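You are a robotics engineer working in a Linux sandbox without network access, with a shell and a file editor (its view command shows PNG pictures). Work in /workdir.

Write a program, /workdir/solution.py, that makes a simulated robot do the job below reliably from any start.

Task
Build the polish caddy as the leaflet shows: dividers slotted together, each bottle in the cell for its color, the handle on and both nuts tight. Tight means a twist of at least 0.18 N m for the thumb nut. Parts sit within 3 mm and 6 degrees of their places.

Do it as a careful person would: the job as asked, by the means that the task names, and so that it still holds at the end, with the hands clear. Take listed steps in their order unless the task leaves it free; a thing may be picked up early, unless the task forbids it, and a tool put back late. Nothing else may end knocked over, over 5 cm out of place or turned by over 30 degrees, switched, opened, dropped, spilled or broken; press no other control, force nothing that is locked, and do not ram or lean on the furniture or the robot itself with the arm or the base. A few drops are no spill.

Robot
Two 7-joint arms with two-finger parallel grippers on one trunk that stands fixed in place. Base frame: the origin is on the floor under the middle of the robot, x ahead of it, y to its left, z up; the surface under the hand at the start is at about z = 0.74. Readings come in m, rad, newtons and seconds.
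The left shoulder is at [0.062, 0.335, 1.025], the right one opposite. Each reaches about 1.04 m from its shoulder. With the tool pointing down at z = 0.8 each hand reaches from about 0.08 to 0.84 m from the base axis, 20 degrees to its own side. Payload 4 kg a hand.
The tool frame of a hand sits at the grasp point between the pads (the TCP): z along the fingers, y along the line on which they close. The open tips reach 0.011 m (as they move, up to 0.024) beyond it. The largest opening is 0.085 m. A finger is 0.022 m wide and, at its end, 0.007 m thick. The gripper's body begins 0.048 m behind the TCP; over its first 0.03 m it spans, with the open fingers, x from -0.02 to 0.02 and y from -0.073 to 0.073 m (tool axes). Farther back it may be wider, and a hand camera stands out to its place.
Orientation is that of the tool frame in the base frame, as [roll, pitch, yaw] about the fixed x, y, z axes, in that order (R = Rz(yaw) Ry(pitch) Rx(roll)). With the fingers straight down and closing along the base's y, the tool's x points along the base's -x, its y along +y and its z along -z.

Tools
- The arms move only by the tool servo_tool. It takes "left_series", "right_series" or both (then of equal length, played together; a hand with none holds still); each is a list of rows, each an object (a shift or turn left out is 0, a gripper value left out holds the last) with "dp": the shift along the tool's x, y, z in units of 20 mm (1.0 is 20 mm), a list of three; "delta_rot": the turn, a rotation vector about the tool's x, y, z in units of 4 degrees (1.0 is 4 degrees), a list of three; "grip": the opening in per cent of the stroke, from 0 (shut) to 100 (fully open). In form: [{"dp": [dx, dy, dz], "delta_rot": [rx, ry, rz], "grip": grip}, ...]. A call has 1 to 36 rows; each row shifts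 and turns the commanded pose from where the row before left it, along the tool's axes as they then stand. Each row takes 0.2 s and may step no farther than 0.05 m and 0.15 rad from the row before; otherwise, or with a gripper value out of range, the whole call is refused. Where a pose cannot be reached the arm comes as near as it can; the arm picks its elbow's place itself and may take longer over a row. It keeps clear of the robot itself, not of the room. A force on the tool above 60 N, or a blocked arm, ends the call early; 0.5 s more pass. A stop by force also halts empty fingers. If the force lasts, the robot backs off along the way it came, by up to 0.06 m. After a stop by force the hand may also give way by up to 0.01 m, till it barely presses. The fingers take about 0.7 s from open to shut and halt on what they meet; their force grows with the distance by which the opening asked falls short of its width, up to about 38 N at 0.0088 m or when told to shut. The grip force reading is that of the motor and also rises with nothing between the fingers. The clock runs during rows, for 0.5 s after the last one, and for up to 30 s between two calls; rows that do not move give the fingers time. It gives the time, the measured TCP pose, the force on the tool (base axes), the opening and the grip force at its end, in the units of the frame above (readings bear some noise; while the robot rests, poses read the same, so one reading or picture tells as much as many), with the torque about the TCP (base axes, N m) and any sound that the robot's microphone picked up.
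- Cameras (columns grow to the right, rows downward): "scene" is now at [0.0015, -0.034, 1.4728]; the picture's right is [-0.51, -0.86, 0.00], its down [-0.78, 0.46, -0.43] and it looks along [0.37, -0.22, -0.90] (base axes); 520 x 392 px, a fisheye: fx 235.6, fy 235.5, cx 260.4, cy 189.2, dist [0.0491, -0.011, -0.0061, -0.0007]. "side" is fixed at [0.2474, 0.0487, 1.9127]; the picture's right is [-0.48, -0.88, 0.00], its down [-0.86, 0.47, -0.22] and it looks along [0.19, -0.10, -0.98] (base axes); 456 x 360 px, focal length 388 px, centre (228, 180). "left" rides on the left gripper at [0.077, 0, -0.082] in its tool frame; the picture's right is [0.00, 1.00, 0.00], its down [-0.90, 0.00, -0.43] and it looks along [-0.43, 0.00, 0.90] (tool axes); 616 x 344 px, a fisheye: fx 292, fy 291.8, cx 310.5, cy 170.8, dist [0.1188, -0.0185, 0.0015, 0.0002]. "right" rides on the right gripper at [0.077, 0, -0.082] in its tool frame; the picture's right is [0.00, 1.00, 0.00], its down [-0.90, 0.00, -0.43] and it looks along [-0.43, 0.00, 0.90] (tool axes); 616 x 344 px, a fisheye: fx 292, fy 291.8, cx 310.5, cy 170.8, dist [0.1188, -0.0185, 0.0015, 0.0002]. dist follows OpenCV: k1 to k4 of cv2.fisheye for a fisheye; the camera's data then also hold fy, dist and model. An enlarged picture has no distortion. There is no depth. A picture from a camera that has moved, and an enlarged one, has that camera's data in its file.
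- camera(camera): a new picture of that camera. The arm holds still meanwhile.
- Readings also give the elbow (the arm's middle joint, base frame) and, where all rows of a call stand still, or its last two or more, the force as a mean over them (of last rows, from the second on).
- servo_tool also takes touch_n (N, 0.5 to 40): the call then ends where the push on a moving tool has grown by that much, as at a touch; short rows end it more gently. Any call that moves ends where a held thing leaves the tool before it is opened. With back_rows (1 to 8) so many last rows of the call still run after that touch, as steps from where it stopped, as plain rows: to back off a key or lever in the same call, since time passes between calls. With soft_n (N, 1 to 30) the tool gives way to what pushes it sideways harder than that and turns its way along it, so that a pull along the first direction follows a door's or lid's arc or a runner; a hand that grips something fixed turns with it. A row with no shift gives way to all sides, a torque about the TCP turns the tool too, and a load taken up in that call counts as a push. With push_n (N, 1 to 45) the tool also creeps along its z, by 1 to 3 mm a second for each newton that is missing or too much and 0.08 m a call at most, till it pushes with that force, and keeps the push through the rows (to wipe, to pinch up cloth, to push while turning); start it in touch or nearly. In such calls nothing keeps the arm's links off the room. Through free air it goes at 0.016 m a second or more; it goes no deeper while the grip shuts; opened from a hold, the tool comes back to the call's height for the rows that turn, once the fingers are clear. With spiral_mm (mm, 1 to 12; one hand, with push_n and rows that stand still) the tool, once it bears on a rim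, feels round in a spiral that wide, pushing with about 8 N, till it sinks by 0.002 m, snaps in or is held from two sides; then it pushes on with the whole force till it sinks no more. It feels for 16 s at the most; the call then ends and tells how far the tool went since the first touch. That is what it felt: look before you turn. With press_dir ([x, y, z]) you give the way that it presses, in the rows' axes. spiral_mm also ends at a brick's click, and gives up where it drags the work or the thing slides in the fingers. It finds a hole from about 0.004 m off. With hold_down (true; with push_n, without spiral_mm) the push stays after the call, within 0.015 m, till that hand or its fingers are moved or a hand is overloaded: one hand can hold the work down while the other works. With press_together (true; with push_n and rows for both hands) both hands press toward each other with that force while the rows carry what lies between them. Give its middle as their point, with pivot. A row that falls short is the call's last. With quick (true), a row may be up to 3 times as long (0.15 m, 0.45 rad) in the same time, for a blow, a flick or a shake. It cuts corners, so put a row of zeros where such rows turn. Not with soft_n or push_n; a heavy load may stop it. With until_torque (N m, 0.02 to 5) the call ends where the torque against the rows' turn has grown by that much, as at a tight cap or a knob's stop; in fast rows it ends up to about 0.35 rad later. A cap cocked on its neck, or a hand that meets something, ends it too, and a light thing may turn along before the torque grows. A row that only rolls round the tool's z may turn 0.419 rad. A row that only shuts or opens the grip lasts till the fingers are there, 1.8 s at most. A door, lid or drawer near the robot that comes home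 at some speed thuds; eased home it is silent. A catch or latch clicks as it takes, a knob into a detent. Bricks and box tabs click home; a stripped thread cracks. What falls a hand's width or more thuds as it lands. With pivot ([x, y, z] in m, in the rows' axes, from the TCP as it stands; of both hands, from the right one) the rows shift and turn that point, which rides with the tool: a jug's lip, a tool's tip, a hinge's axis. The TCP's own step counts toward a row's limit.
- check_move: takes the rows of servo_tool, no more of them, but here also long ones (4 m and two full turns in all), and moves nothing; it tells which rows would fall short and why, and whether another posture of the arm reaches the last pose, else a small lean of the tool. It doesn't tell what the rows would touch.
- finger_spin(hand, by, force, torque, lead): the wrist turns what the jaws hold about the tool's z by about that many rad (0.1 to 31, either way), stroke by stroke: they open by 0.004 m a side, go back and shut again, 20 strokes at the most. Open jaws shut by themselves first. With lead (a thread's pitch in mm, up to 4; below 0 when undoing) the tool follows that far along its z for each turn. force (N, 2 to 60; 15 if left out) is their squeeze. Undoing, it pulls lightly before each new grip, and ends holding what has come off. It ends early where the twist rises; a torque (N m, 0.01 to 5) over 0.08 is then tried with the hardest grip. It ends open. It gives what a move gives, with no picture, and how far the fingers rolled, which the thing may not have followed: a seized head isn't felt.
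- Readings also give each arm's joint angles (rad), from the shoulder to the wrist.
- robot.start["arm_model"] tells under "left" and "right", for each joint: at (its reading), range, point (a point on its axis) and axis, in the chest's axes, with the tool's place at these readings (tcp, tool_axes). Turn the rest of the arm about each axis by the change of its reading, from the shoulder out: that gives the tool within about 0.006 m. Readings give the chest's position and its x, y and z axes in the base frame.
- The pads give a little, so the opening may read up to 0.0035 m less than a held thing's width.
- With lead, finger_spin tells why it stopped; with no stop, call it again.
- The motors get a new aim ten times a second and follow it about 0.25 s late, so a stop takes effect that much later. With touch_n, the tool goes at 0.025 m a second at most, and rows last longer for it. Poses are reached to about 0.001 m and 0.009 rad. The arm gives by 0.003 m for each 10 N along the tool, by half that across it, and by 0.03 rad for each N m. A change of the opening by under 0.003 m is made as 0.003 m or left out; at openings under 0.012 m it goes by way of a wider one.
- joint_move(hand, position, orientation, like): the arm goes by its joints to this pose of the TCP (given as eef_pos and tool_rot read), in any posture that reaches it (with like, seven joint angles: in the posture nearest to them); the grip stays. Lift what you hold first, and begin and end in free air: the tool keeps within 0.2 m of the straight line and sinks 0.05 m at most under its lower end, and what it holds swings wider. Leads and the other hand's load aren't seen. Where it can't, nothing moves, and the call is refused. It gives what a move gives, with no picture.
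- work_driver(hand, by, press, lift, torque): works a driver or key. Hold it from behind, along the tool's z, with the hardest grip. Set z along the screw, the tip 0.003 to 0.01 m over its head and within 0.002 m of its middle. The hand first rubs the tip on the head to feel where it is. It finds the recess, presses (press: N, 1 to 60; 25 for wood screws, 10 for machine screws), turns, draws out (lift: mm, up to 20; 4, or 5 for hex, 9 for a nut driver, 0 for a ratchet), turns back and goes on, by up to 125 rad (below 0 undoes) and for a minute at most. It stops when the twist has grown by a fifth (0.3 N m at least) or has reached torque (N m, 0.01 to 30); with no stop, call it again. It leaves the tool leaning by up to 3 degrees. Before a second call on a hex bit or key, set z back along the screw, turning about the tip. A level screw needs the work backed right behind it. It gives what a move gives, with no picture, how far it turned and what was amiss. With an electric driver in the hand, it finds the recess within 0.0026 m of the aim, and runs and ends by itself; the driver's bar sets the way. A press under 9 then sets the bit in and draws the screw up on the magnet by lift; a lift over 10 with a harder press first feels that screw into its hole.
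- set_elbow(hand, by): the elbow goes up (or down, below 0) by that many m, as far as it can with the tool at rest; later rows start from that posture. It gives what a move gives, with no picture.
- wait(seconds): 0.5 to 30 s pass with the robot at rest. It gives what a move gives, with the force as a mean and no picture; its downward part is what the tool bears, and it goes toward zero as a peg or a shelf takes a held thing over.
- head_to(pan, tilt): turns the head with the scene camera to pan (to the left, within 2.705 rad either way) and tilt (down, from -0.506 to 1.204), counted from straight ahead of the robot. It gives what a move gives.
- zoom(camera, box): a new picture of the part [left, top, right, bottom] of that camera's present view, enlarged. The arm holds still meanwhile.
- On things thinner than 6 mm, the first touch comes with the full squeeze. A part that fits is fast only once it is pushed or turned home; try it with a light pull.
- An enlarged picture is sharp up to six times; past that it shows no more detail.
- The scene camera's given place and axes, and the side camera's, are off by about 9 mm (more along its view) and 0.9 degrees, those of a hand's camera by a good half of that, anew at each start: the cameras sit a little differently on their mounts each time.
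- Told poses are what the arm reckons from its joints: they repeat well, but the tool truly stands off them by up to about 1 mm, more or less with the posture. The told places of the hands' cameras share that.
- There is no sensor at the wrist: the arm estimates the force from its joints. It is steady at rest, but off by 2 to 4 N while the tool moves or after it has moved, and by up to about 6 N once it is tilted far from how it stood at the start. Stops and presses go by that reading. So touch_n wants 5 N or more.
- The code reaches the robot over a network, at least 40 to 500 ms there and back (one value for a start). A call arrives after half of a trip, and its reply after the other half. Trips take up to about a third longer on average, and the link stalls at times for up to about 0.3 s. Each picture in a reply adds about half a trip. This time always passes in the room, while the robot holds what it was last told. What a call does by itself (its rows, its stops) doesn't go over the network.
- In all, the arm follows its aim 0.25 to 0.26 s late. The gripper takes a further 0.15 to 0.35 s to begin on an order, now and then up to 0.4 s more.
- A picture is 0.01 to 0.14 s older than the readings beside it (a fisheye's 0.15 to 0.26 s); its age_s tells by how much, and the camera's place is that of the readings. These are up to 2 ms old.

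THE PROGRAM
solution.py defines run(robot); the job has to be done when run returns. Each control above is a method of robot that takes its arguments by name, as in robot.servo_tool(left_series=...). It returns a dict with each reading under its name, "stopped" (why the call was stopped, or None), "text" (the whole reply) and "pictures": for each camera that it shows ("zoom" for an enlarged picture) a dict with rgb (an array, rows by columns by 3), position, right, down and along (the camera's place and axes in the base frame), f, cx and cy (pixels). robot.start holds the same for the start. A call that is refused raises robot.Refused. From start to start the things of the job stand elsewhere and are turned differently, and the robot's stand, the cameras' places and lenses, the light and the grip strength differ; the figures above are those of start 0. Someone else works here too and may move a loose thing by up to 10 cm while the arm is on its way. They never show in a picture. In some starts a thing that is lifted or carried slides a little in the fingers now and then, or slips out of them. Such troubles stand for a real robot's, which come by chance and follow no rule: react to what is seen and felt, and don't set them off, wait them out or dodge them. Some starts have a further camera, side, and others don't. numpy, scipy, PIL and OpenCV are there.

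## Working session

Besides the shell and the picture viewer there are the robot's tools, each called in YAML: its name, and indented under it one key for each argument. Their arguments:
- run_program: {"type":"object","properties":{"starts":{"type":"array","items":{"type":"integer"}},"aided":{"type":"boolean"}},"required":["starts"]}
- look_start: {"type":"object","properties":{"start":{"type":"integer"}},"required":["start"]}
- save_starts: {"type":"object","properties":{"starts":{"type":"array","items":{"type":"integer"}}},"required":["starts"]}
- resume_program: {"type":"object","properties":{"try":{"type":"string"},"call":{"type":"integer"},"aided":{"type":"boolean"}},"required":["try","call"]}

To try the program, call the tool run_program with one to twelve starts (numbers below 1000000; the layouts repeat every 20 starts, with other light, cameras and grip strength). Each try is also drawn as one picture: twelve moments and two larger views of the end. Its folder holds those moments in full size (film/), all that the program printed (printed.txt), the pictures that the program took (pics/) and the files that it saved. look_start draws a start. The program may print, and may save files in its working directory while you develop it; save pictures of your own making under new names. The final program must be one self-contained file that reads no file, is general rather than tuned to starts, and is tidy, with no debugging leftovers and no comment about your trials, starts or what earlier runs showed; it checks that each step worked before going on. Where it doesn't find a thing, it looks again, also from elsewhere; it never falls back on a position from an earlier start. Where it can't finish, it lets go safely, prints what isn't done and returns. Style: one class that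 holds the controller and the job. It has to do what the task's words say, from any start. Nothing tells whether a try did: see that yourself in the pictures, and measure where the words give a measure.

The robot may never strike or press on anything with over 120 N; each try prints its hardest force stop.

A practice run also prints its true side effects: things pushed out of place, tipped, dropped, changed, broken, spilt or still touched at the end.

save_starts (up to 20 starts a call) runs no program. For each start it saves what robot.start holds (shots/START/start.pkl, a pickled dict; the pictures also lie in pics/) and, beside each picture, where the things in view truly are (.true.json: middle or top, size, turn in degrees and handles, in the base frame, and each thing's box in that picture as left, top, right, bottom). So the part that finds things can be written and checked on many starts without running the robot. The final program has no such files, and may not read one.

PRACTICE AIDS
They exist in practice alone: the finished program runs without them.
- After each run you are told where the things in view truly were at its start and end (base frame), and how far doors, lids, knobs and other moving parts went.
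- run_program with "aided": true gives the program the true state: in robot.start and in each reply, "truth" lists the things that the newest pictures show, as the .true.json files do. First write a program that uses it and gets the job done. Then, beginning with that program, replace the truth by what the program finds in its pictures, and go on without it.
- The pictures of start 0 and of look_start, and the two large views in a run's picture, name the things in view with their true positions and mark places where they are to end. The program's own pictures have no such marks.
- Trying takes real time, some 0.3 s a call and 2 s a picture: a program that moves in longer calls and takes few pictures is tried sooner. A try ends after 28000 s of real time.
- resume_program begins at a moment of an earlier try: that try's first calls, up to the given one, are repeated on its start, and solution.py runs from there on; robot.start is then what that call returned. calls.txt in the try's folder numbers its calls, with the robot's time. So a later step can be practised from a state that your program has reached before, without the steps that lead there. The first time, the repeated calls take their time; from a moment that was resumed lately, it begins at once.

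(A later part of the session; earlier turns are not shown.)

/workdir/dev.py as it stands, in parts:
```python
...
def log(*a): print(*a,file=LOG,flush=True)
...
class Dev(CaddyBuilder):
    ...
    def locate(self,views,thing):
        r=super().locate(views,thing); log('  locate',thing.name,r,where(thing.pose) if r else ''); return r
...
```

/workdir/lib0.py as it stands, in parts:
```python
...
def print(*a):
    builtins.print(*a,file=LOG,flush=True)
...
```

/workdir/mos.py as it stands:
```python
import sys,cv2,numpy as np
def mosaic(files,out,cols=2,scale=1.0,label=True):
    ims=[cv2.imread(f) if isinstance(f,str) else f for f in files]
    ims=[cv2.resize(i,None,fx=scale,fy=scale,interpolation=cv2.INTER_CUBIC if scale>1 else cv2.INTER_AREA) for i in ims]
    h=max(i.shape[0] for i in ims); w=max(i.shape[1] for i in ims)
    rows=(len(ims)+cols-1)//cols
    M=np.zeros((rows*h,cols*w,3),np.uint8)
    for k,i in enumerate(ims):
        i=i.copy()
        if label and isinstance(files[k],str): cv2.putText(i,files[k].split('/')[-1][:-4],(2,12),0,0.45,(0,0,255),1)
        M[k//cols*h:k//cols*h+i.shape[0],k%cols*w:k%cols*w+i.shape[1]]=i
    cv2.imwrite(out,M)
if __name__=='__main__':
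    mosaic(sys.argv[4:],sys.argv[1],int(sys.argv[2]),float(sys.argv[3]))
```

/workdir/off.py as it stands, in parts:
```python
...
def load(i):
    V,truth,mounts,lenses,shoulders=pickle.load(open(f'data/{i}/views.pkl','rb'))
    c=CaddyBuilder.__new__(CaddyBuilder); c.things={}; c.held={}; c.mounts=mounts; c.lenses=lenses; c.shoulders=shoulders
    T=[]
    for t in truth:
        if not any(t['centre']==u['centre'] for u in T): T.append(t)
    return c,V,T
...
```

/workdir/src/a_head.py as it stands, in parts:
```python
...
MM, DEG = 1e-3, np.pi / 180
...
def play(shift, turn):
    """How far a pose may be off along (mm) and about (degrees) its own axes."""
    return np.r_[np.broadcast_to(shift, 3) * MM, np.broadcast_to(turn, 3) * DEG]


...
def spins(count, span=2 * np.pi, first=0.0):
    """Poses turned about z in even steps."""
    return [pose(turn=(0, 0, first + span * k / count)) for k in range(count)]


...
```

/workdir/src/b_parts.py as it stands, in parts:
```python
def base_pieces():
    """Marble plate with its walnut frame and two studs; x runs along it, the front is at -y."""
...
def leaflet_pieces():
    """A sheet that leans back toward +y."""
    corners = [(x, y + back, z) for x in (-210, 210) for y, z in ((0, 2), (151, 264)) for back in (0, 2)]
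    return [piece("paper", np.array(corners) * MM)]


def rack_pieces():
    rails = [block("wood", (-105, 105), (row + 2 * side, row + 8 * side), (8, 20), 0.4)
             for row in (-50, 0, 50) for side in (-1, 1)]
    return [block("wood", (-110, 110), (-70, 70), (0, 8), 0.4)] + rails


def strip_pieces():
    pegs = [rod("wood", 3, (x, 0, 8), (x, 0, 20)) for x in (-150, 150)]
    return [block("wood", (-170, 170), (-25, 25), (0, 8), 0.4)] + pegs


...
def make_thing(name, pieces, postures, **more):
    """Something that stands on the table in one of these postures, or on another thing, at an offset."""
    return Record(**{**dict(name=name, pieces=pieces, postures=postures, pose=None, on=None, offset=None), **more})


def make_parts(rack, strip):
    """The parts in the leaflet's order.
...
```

```bash
cd /workdir; cat > lg.sh <<'E'
#!/bin/bash
# lg.sh RUN : condensed log
grep -v "  lower\|locate.*True" runs/$1/log.txt | sed -E 's/stopped in row ([0-9]+) \([a-z]+ hand\): the force on the tool changed.*/touch r\1/; s/ +/ /g; s/\[ /[/g' | cut -c1-${2:-190}
E
chmod +x lg.sh; ./lg.sh 017_start0 | sed -n '61,400p' | grep -v "touch r\|confirm .* True" | awk 'NR<14 || /PLAN|TRAVEL|FAIL|False|#9[0-9][0-9]|END/' | head -60; ./lg.sh 017_start0 | grep -A14 "PLAN.*purple"
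```

```text
PLAN #260 t412 short divider 2 at (338.7,483.3,330.4,107.0) left lean 0 effort 3.2 
 [33] #266 gauge ok base 0.84/1141 [-0.4 0.28 0.54 -0.02] body 0.81/224 [-0.01 0.07 0.05 -0.03 0.32 -0.11] rel [1.48 -0.17 64.42 -0.08 -0.13 0.24]
 [34] #273 gauge ok base 0.77/1068 [-0.02 0.37 0.18 0.02] body 0.82/214 [0.48 0.06 -0.11 0.03 -0.36 -0.05] rel [0.97 -0.44 33.77 0.01 0.4 -0.13]
 [35] #281 gauge ok base 0.76/1069 [0.01 -0.18 0.37 0.08] body 0.77/189 [0.1 0.12 -0.2 0.27 0.15 0.09] rel [-0.37 0.26 19.51 0.25 -0.21 -0.24]
 #283 insert True height 1.0
 [36] #289 gauge ok base 0.78/1231 [-0.18 -0.14 -0.02 -0.08] body 0.47/195 [-0.21 -0.71 -1.9 0.18 -0.19 -0.41] rel [-0.3 -0.54 -1.89 0.23 -0.12 -0.33]
 sits True
 TRAVEL left True [-4.25 -0.68 -1.87 -0.2 0.12 0.01] [70. -25. 102. 91. -8. 92. -75.]
PLAN #297 t466 short divider 3 at (519.8,157.5,8.0,-84.0) left lean 0 effort 4.6 
 #307 pick True 0.0029
 TRAVEL left True [69.18 -96.9 -8.8 0.09 0.03 33.66] [175. -65. 92. 100. 66. 84. -60.]
 [40] #314 gauge ok base 0.83/1009 [0.1 1.32 -0.58 -0.01] body 0.94/173 [-1.31 0.06 -0.12 -0.3 -0.33 -0.07] rel [65.8 87.15 73.59 -0.12 0.32 -33.57]
 #315 insert False height 72.6
 TRAVEL left True [68.1 -94.54 -9.32 -0.76 0.32 31.56] [175. -66. 91. 100. 67. 85. -63.]
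 #323 insert False height 74.3
 TRAVEL left True [67.58 -92.77 -10.65 -1.32 0.48 29.56] [175. -66. 91. 100. 67. 84. -64.]
 #331 insert False height 75.3
PLAN #339 t529 short divider 3 at (338.7,482.5,330.0,106.8) left lean 0 effort 3.2 
PLAN #375 t581 short divider 4 at (508.5,273.0,8.0,-84.0) left lean 0 effort 4.7 
 TRAVEL left True [31.3 -60.1 -10.7 -0.32 -0.04 15.44] [175. -64. 90. 106. 65. 82. -84.]
 #393 insert False height 74.0
 TRAVEL left True [33.12 -57.16 -10.87 -1.11 0.53 13.5 ] [175. -61. 94. 106. 63. 78. -84.]
 #401 insert False height 75.4
 TRAVEL left True [34.86 -54.1 -11.03 -1.55 1.07 11.99] [175. -61. 94. 107. 63. 77. -86.]
 #408 insert False height 75.5
PLAN #416 t643 short divider 4 at (337.9,484.3,328.6,107.4) left lean 0 effort 3.2 
 #437 insert False height 24.4
PLAN #473 t717 pink bottle at (460.5,-266.2,0.0,-18.3) right lean 0 effort 2.7 
PLAN #514 t782 purple bottle at (492.7,-326.9,0.0,24.9) right lean 0 effort 2.7 
PLAN #556 t848 blue bottle at (532.7,-225.8,-0.0,25.6) right lean 0 effort 2.7 
PLAN #598 t914 white bottle at (463.1,-120.0,0.0,-0.3) right lean 0 effort 2.7 
PLAN #640 t979 black bottle at (761.7,-176.7,-0.0,-15.4) right lean 10 effort 3.5 
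PLAN #682 t1048 red bottle at (360.3,-447.9,-0.0,33.3) right lean 0 effort 2.7 
PLAN #724 t1113 orange bottle at (574.9,-309.7,-0.0,16.3) right lean 0 effort 3.5 
PLAN #766 t1175 yellow bottle at (297.9,-569.0,-0.0,27.8) right lean 0 effort 4.5 
PLAN #808 t1241 green bottle at (393.6,-373.5,-0.0,-30.4) right lean 0 effort 4.5 
PLAN #850 t1307 teal bottle at (457.3,-414.4,-0.0,-22.0) right lean 0 effort 3.3 
PLAN #892 t1372 handle at (595.2,-99.9,8.0,89.9) right lean 0 effort 2.8 
 #902 pick True 0.0176
 [125] #909 gauge ok base 0.83/739 [-0.17 0.73 -0.11 -0.14] body 0.91/665 [0.15 -0.3 1.41 -0.14 0.08 0.13] rel [0.4 -1.98 55.9 -0.22 -0.11 0.05]
 [126] #916 gauge ok base 0.88/716 [-0.27 -0.25 -0.3 0.04] body 0.88/712 [0.13 -0.01 0.06 0.02 -0. -0.04] rel [0.44 -0.46 26.32 -0.21 -0.04 0.05]
 #921 insert True height -0.7
 [127] #927 gauge ok base 0.88/703 [-0.1 0.39 -0.42 -0. ] body 0.86/671 [0.3 1.41 -1.13 0.15 -0.12 0.08] rel [0.41 1.04 -0.72 0.1 -0.04 0.08]
PLAN #934 t1438 nut 1 at (422.2,183.6,-0.0,-1.8) right lean 15 effort 4.6 
 #945 pick True 0.0263
 [131] #952 gauge ok base 0.87/552 [-1.37 1.49 0.26 -0.3 ] body 0.69/70 [-0.34 -0.09 0.66 0.21 -4.71 0. ] rel [-0.22 -0.52 52.13 -0.02 4.82 0.24]
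 [132] #959 gauge ok base 0.89/498 [0.22 -0.3 0.27 0.04] body 0.70/54 [0.74 0.13 -0.39 -0.63 -1.23 0. ] rel [0.76 -0.4 22.34 -0.95 0.92 0.29]
 #963 insert True height 7.4
END 1496.8 965 1379.7983059883118 ['nut 1', 'nut 2']
PLAN #514 t782 purple bottle at (492.7,-326.9,0.0,24.9) right lean 0 effort 2.7 
 [69] #518 confirm purple bottle True 0.64/189 moved [-0.39 0.63 1.89]
 [70] #521 confirm purple bottle True 0.64/190 moved [-0.29 0.04 0.78]
 #524 pick True 0.0166
 [71] #531 gauge ok base 0.91/812 [-0.34 0.55 -0.27 0.07] body 0.66/193 [0.12 -0.15 -0.24 -0.28 0.04 -0. ] rel [-0.35 -1.07 78.25 -0.22 -0.12 0.08]
 [72] #538 gauge ok base 0.90/820 [-0.1 0.41 -0.48 0.03] body 0.53/201 [-0.78 -0.16 0.77 -0.04 0.28 -0. ] rel [-0.22 0.25 46.51 0.26 -0.16 0.05]
 #542 t832 right z91.5 hd59 w16.6 F[0.9, -0.8, 1.7] T[0.13, 0.22, 0.03] touch r9
 #543 t834 right z91.4 hd59 w16.6 F[1.2, 0.3, 1.1] T[0.07, 0.24, 0.02] touch r1
 #543 insert True height -0.1
 [73] #549 gauge ok base 0.89/970 [-0.2 -0.03 -0.75 -0.05] body 0.64/204 [0.62 1.37 0.01 0.23 -0.42 0.02] rel [0.76 1.47 0.71 0.19 -0.49 0.07]
 sits True
PLAN #556 t848 blue bottle at (532.7,-225.8,-0.0,25.6) right lean 0 effort 2.7 
 [75] #560 confirm blue bottle True 0.65/189 moved [-1.29 0.65 0.96]
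 [76] #563 confirm blue bottle True 0.64/191 moved [-0.08 -0.16 0.79]
 #566 pick True 0.0166
```

```bash
cd /workdir; ./lg.sh 017_start1 | grep "PLAN\|TRAVEL\|FAIL\|False\|insert" | head -70; echo; ./lg.sh 017_start2 | head -24
```

```text
 locate handle's stand False 
 locate handle's stand False 
PLAN #57 t84 long divider at (567.3,318.8,8.0,-89.7) left lean 0 effort 2.9 
 #91 insert True height 1.9
PLAN #105 t161 short divider 1 at (518.2,260.5,8.0,-89.3) left lean 0 effort 4.7 
 #139 insert True height 1.5
PLAN #153 t214 short divider 2 at (516.5,376.2,8.0,-89.2) left lean 0 effort 4.8 
 #185 insert False height 25.2
 #207 insert True height 1.8
PLAN #221 t280 short divider 3 at (470.0,260.0,8.0,-89.2) left lean 0 effort 4.7 
 #255 insert True height 1.0
PLAN #269 t334 short divider 4 at (468.6,375.8,8.0,-89.0) left lean 0 effort 4.8 
 [35] #276 confirm rack False 0.43/226 moved [0. -0. 0.]
 #276 pick False 0.0241
PLAN #284 t351 short divider 4 at (468.6,375.9,8.0,-88.9) left lean 0 effort 4.8 
 #318 insert True height 0.6
PLAN #332 t401 pink bottle at (550.7,-240.8,0.0,13.7) right lean 0 effort 2.9 
 #360 insert True height 0.1
PLAN #373 t452 purple bottle at (587.7,-390.7,-0.0,12.2) right lean 0 effort 2.8 
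 #402 insert False height 1.2
 #419 insert True height 0.9
PLAN #432 t521 blue bottle at (628.9,-290.8,-0.0,62.1) right lean 0 effort 2.7 
 #461 insert True height 0.8
PLAN #474 t572 white bottle at (452.9,-346.5,0.0,-9.0) right lean 0 effort 2.7 
 #503 insert False height 1.4
 #520 insert False height 0.0
 #537 insert False height 0.1
PLAN #545 t651 white bottle at (348.5,-480.6,309.1,-109.5) right lean 0 effort 1.4 
 #563 insert False height 0.4
 #580 insert False height 0.5
 #597 insert False height 0.7
PLAN #605 t715 white bottle at (351.8,-479.7,311.0,-109.2) right lean 0 effort 1.4 
 #623 insert False height 0.9
 #640 insert False height 0.8
 #657 insert False height 1.0
PLAN #665 t778 white bottle at (349.4,-476.8,314.5,-109.2) right lean 0 effort 1.4 
 #683 insert False height 0.8
 #700 insert False height 0.7
 #717 insert False height 0.7
PLAN #725 t842 white bottle at (352.4,-476.7,315.4,-109.3) right lean 0 effort 1.4 
 #743 insert False height 0.8
 #760 insert False height 0.8
 #777 insert False height 0.8
PLAN #785 t906 white bottle at (353.9,-477.6,316.3,-109.2) right lean 0 effort 1.4 
 #803 insert False height 0.6
 #820 insert False height 1.1
 #837 insert False height 1.1
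PLAN #845 t970 white bottle at (353.2,-475.4,318.5,-109.6) right lean 0 effort 1.4 
 #863 insert False height 1.1
 #880 insert False height 0.9
 #897 insert False height 0.9
PLAN #905 t1033 white bottle at (351.0,-474.1,318.5,-109.3) right lean 0 effort 1.4 
 #923 insert False height 0.9
 #940 insert False height 1.3
 #957 insert False height 1.0

 [1] #36 confirm base True 0.87/387 moved [1.56 3.74 -0.04]
calibrate True (359.6,-133.2,0.0,83.0) [0.12 -3.23 2.81 -0.32 -0.45 -0.49] [0.18 6.16 11.2 -0.12 0.1 -0.12] [-1.83 -0.17 7.73 -0.19 -0.48 -0.58]
 lettering right 83 0.020
SURVEY 80.7 (359.6,-133.2,0.0,-97.0) (409.3,170.1,0.0,-89.9)
PLAN #48 t81 long divider at (459.3,169.8,8.0,-90.6) left lean 0 effort 2.8 
 [3] #52 confirm rack True 0.62/208 moved [0.76 1.63 0.88]
 [4] #55 confirm rack True 0.77/217 moved [-0.4 0.5 -0.06]
 #58 pick True 0.0027
 [5] #65 gauge ok base 0.84/959 [0.5 0.6 -0.1 -0.02] body 0.96/246 [-0.41 0.24 -1.57 -0.26 2.4 0. ] rel [0.19 -0.69 64.07 -0.2 -2.59 -0.32]
 [6] #72 gauge ok base 0.82/979 [-0.02 -0.13 0.11 0.03] body 0.94/271 [-0.12 0.07 -0.43 -0.02 -0.21 -0.07] rel [-0.04 0.18 33.62 -0.26 -0.03 -0.26]
 [7] #80 gauge ok base 0.78/992 [-0.08 -0.11 0.19 0.03] body 0.92/267 [-0.19 0.03 -0.28 -0.31 -0.23 -0.14] rel [-0.07 -0.2 20.2 -0.09 0.53 -0.04]
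 #81 t166 left z57.1 hd-97 w2.7 F[-0.3, 1.0, 3.2] T[-0.24, 0.04, 0.09] touch r5
 #82 t168 left z57.0 hd-97 w2.7 F[0.9, 0.4, 2.9] T[-0.12, 0.17, 0.14] touch r2
 #82 insert False height 2.4
 [8] #87 gauge ok base 0.84/957 [0.3 0.09 -0.14 -0.07] body 0.96/226 [0.27 0.13 0.39 0.32 -0. 0. ] rel [-0.06 0.13 63.59 0.15 0.06 0.08]
 [9] #94 gauge ok base 0.82/988 [-0.15 -0.3 0.29 0.05] body 0.93/278 [-0.1 -0.05 -0.16 0.05 -0.4 0.02] rel [-0.58 0.97 33.51 0.2 0.43 0.06]
 [10] #102 gauge ok base 0.82/999 [-0.37 0.2 0.02 0.02] body 0.93/264 [-0.1 0.05 -0.55 -0.52 -0.46 0.01] rel [0.18 -0.93 21.3 -0.8 0.38 0.06]
 #103 t194 left z57.0 hd-97 w2.7 F[-0.2, 1.0, 1.0] T[-0.08, -0.03, 0.05] touch r6
 #104 t196 left z57.0 hd-97 w2.7 F[-0.8, 1.3, -0.5] T[-0.13, -0.17, 0.04] touch r2
 #104 insert False height 2.6
 [11] #109 gauge ok base 0.85/958 [0.43 0.3 -0.09 -0.07] body 0.95/235 [0.25 -0.04 0.2 0.47 -0.05 -0.03] rel [0.31 -0.35 64.24 0.48 0.08 0.18]
 [12] #116 gauge ok base 0.83/996 [-0.25 -0.33 0.16 0.02] body 0.92/282 [-0.13 -0.02 -0.14 0.08 -0.38 -0.01] rel [0.31 -0.59 33.28 0.04 0.49 0.18]
 [13] #124 gauge ok base 0.82/989 [0.08 -0.05 0.15 -0. ] body 0.91/272 [0.13 -0.16 0.16 -0.53 -0.1 -0.14] rel [0.21 -0.11 20.02 -0.2 0.21 -0.19]
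 #125 t222 left z57.0 hd-98 w3.2 F[-1.6, 0.1, 4.1] T[-0.02, -0.12, 0.29] touch r5
```

```bash
cd /workdir; python3 - <<'E'
import glob,cv2,numpy as np
r='runs/017_start0/'
f=lambda n:cv2.imread(glob.glob(r+f'{n:03d}_*.jpg')[0])
cv2.imwrite('v/a.png',np.vstack([f(6),f(25),f(132)]))
E
```

```text
(no output)
```

View /workdir/v/a.png

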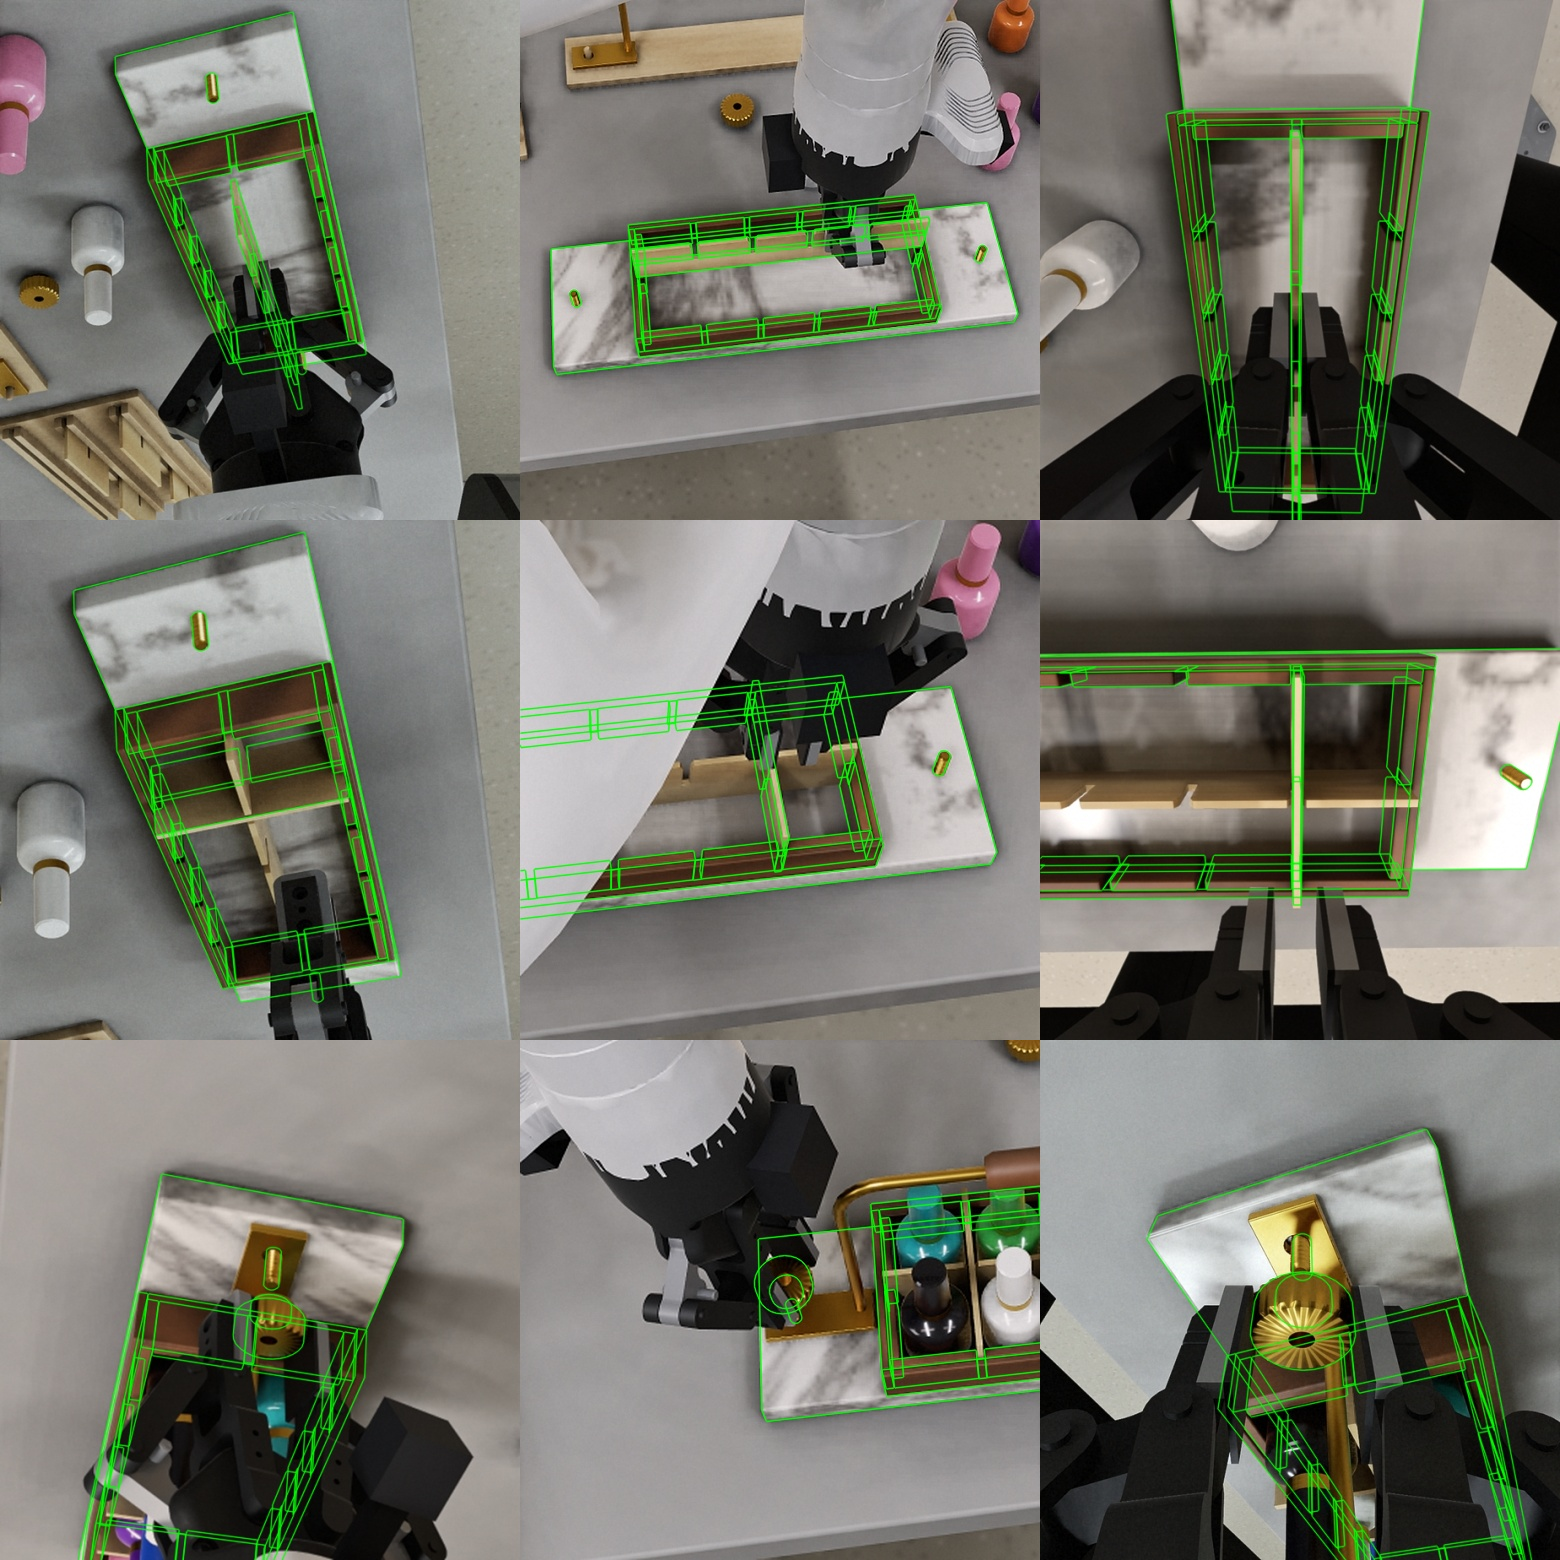

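```bash
cd /workdir; grep -A22 "PLAN.*nut 1" runs/017_start0/log.txt | cut -c1-150 | grep lower; echo; grep -A22 "PLAN #48" runs/017_start0/log.txt | cut -c1-150 | grep lower;  echo; grep -A40 "PLAN.*white" runs/017_start1/log.txt | cut -c1-200 | head -22; grep "^     #81" runs/017_start0/log.txt; head -5 runs/017_start0/calls.txt | cut -c1-200
```

```text
      lower [-0.66  0.57 -0.37  0.21  0.11  0.16]
      lower [ 0.3  -0.92  0.26  0.21 -0.    0.16]
      lower [ 0.59  0.02 -0.09 -0.34  0.17 -0.29]
      lower [ 0.   -0.04  0.22  0.38 -0.12  0.04]
      lower [-0.46  0.19 -0.52 -0.23 -0.06  0.21]
      lower [-0.18 -0.16  0.76  0.09 -0.18 -0.3 ]
      lower [ 0.01 -0.17 -0.08  0.09 -0.18 -0.3 ]

      lower [ 0.48  0.19 -0.24 -0.2   0.11  0.02]
      lower [ 0.28  0.49 -0.04 -0.2   0.11  0.02]
      lower [-0.54 -0.5   0.46  0.37 -0.29  0.08]
      lower [ 0.19  0.41 -0.61  0.2   0.07 -0.5 ]
      lower [ 0.48 -0.59  0.4  -0.27 -0.04  0.01]
      lower [-0.42  0.12  0.09  0.2  -0.04  0.01]
      lower [-0.42  0.12  0.79  0.14 -0.04  0.01]
      lower [-0.13 -0.24 -5.76  0.11 -0.05 -0.07]
      lower [ 0.09 -0.06  0.21 -0.2   0.24  0.39]
      lower [ 0.3  -0.16 -0.48 -0.12 -0.27 -0.12]
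      lower [ 0.29  0.04  0.11  0.28  0.36 -0.07]

PLAN #474 t572 white bottle at (452.9,-346.5,0.0,-9.0) right lean 0 effort 2.7 
  [64] #478 confirm white bottle True 0.97/191 moved [-0.91  0.02 -0.24]
  [65] #481 confirm white bottle True 0.91/192 moved [-0.15  0.31 -1.32]
  #484 pick True 0.0165
  [66] #491 gauge ok base 0.76/926 [ 1.35 -1.55 -0.46 -0.01] body 0.66/131 [ 1.25  0.13 -1.7   1.3  -0.87 -0.  ] rel [ 2.4   1.57 80.93  1.53  0.94 -0.03]
      lower [-0.12 -0.05 -0.03  0.03  0.21  0.15]
      lower [ 0.63 -0.33  0.28  0.03  0.09  0.15]
      lower [-0.42  0.24 -0.62  0.04  0.1  -0.36]
  [67] #498 gauge ok base 0.75/905 [-0.06  0.27  0.07 -0.04] body 0.67/114 [-0.18 -0.02  0.43 -0.22  0.08 -0.  ] rel [-0.55 -0.02 46.65 -0.16 -0.19  0.41]
      lower [-0.4  -0.32  0.55 -0.28 -0.33  0.1 ]
      lower [ 0.65  0.85 -0.42  0.41  0.07  0.11]
      lower [-0.24 -1.08  0.54 -0.17  0.13  0.11]
     #502 t609 right z91.1 hd63 w16.5 F[-0.5, -1.0, 0.6] T[0.01, -0.01, 0.08] stopped in row 9 (right hand): the force on the tool changed by as much as was asked; the commanded pose now lies on the r
     #503 t610 right z91.1 hd63 w16.5 F[-0.5, -0.7, 0.7] T[0.05, -0.03, 0.04] stopped in row 2 (right hand): the force on the tool changed by as much as was asked; the commanded pose now lies on the r
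      lower [ 0.62  0.31 -5.33  0.01  0.07 -0.18]
  #503 insert False height 1.4
  [68] #508 gauge ok base 0.82/855 [ 0.44 -0.59 -1.41 -0.04] body 0.60/131 [ 0.06  0.02  0.08  0.36 -1.18  0.  ] rel [-0.66  0.13 79.88  0.23  1.08  0.2 ]
      lower [-0.05  0.31  0.11  0.29 -0.1  -0.08]
      lower [-0.   -0.04 -0.29 -0.22  0.13 -0.19]
      lower [ 0.3  -0.32 -0.09 -0.23  0.    0.32]
  [69] #515 gauge ok base 0.76/850 [ 0.93 -0.56 -1.66  0.05] body 0.66/108 [-0.57 -0.08  1.36  0.1  -0.8  -0.  ] rel [-0.09  0.24 45.83 -0.08  0.8  -0.4 ]
      lower [-0.15  0.24 -0.04  0.16 -0.28 -0.13]
     #81 t159 left z56.7 hd-91 w2.9 F[-0.2, 0.4, 1.3] T[0.08, -0.08, 0.06] stopped in row 5 (left hand): the force on the tool changed by as much as was asked; the commanded pose now lies on the row's line, as far along as th 
1 8.1 s servo_tool
2 9.8 s servo_tool
3 13.4 s servo_tool
4 15.0 s head_to
5 16.5 s wait
```

```bash
cd /workdir; python3 - <<'E'
import glob,cv2,numpy as np
f=lambda r,n:cv2.imread(glob.glob(f'runs/{r}/{n:03d}_*.jpg')[0])
a=np.hstack([f('017_start1',35),f('017_start0',21),f('017_start0',3)])
cv2.imwrite('v/a.png',np.vstack([a,f('017_start1',68)]))
E
cat > u11.py <<'E'
from off import *
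for i in map(int,sys.argv[1:]):
    c,V,T=load(i)
    c.base = make_thing("base", base_pieces(), spins(30, np.pi)); c.rack=make_thing("rack", rack_pieces(),0); c.strip=make_thing("strip", strip_pieces(),spins(45,np.pi)); c.leaflet=make_thing("leaflet", leaflet_pieces(),spins(24, 120 * DEG, -150 * DEG))
    c.parts=make_parts(c.rack,c.strip)
    views=[v for v in V if v.tag=='scene']
    for v in views: v.play=play(3,0.3); v.mount=None; v.likenesses={}
    old=c.settle; L=[]
    def settle(*a):
        t=old(*a); L.append(f'{t.match*100:.0f}'); return t
    c.settle=settle; line=f'{i}'
    for t in (c.leaflet,c.base,c.strip):
        L.clear(); ok=c.locate(views,t); line+=f' {t.name}{"" if ok else "!!!"} '+','.join(L)
    print(line,flush=True)
E
export OMP_NUM_THREADS=1 OPENBLAS_NUM_THREADS=1; (python3 u11.py 0 1 2 3 4 5 6 7 8 9 > /tmp/a.txt 2>&1 & python3 u11.py 10 11 12 13 14 15 16 17 18 19 > /tmp/b.txt 2>&1; wait); cat /tmp/a.txt /tmp/b.txt
```

```text
0 leaflet 100 base 86 strip 37,8,86
1 leaflet 83 base 76 strip!!! 22,10,9,32,40,13,19
2 leaflet 61 base 80 strip 83
3 leaflet 50,84 base 72 strip 87
4 leaflet 83 base 74 strip 88
5 leaflet 33,75,16,22,17,46 base 77 strip 76
6 leaflet 93 base 72 strip 80
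7 leaflet 21,86 base 90 strip 92
8 leaflet 86 base 81 strip 11,42,16,77
9 leaflet 78,77 base 63,33,35,28,37 strip 60,31,22,17,14
10 leaflet 98 base 91 strip 9,9,90
11 leaflet 96 base 72 strip 12,88
12 leaflet 48,54,28,44,0,0,51,0 base 75 strip 89
13 leaflet 86 base 84 strip 83
14 leaflet 30,17,62 base 80 strip 40,30,39,13,70
15 leaflet 21,10,23,99 base 78 strip 82
16 leaflet 93 base 84 strip 9,8,9,88
17 leaflet 27,83 base 76 strip!!! 33,33,23,27,16,13
18 leaflet 7,6,9,6,91 base 83 strip 3,82
19 leaflet 81 base 74 strip!!! 3,3,3,10,36
```

View /workdir/v/a.png

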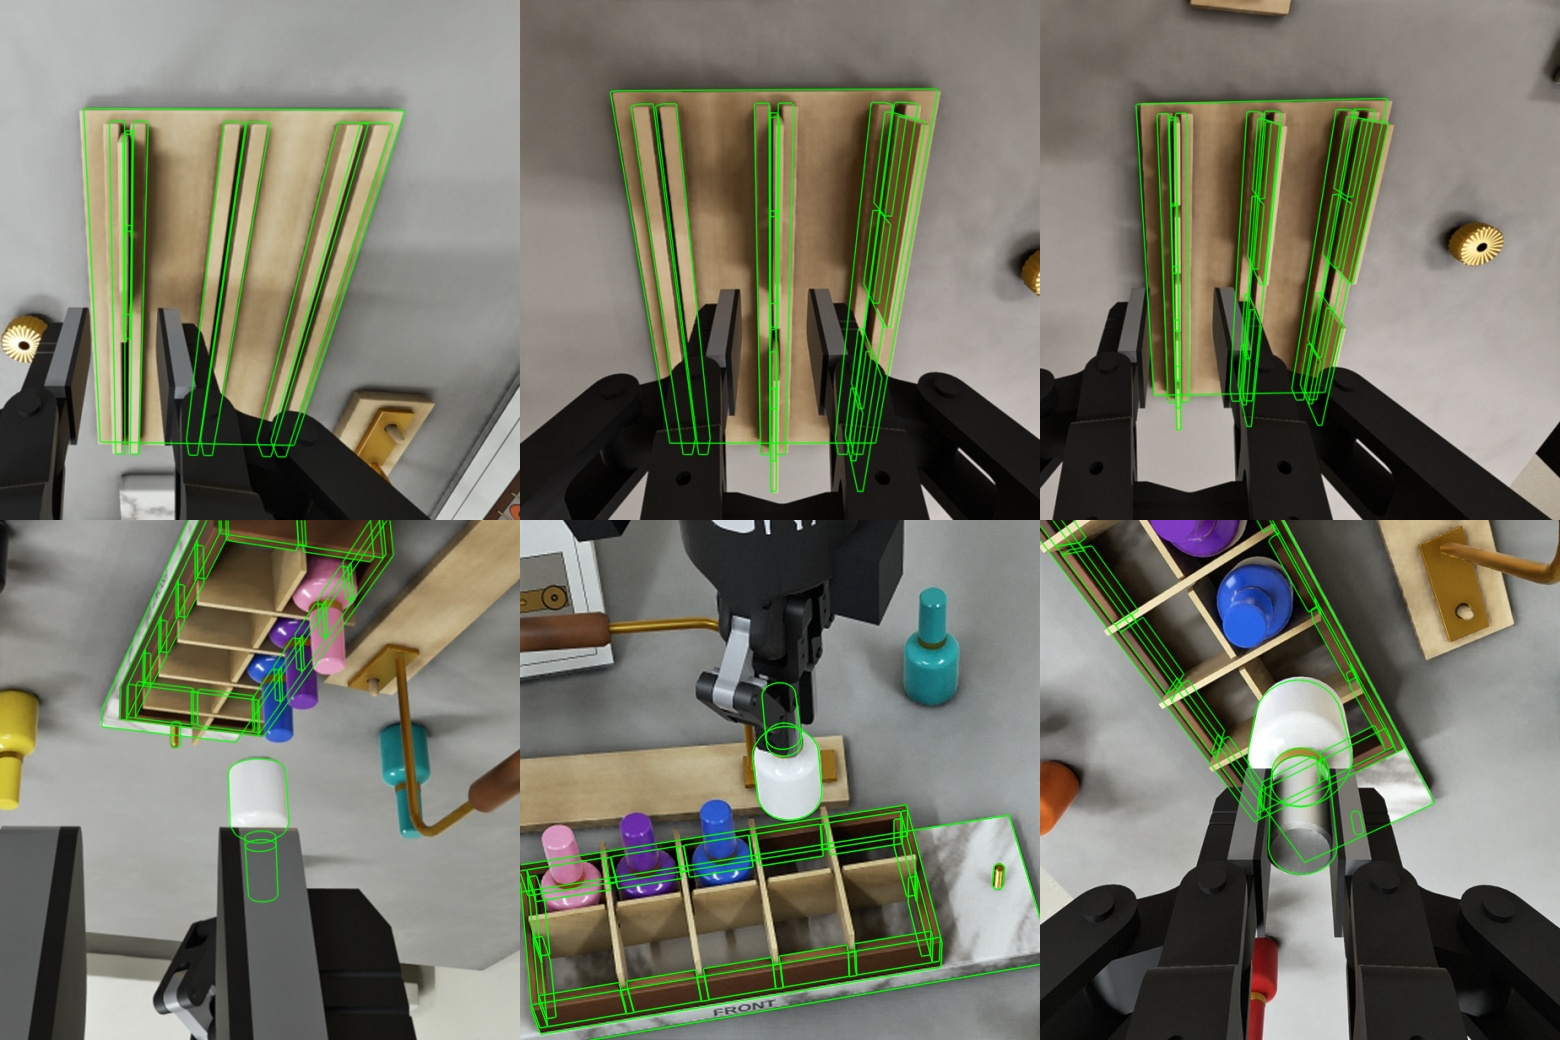

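```bash
cd /workdir; cat mk.sh lg.sh; wc -l src/*.py dev.py
```

```text
#!/bin/bash
cd /workdir
if [ "$1" = final ]; then cat src/[a-z]_*.py > solution.py; else cat src/[a-y]_*.py dev.py $1 > solution.py; fi
python3 -m pyflakes solution.py 2>/dev/null; python3 -c "import solution"; wc -l solution.py
#!/bin/bash
# lg.sh RUN : condensed log
grep -v "  lower\|locate.*True" runs/$1/log.txt | sed -E 's/stopped in row ([0-9]+) \([a-z]+ hand\): the force on the tool changed.*/touch r\1/; s/ +/ /g; s/\[ /[/g' | cut -c1-${2:-190}
  177 src/a_head.py
  126 src/b_parts.py
  159 src/c_move.py
  167 src/d_fit.py
  139 src/e_find.py
  129 src/f_survey.py
   55 src/g_plan.py
  201 src/h_job.py
    4 src/z_run.py
   79 dev.py
 1236 total
```

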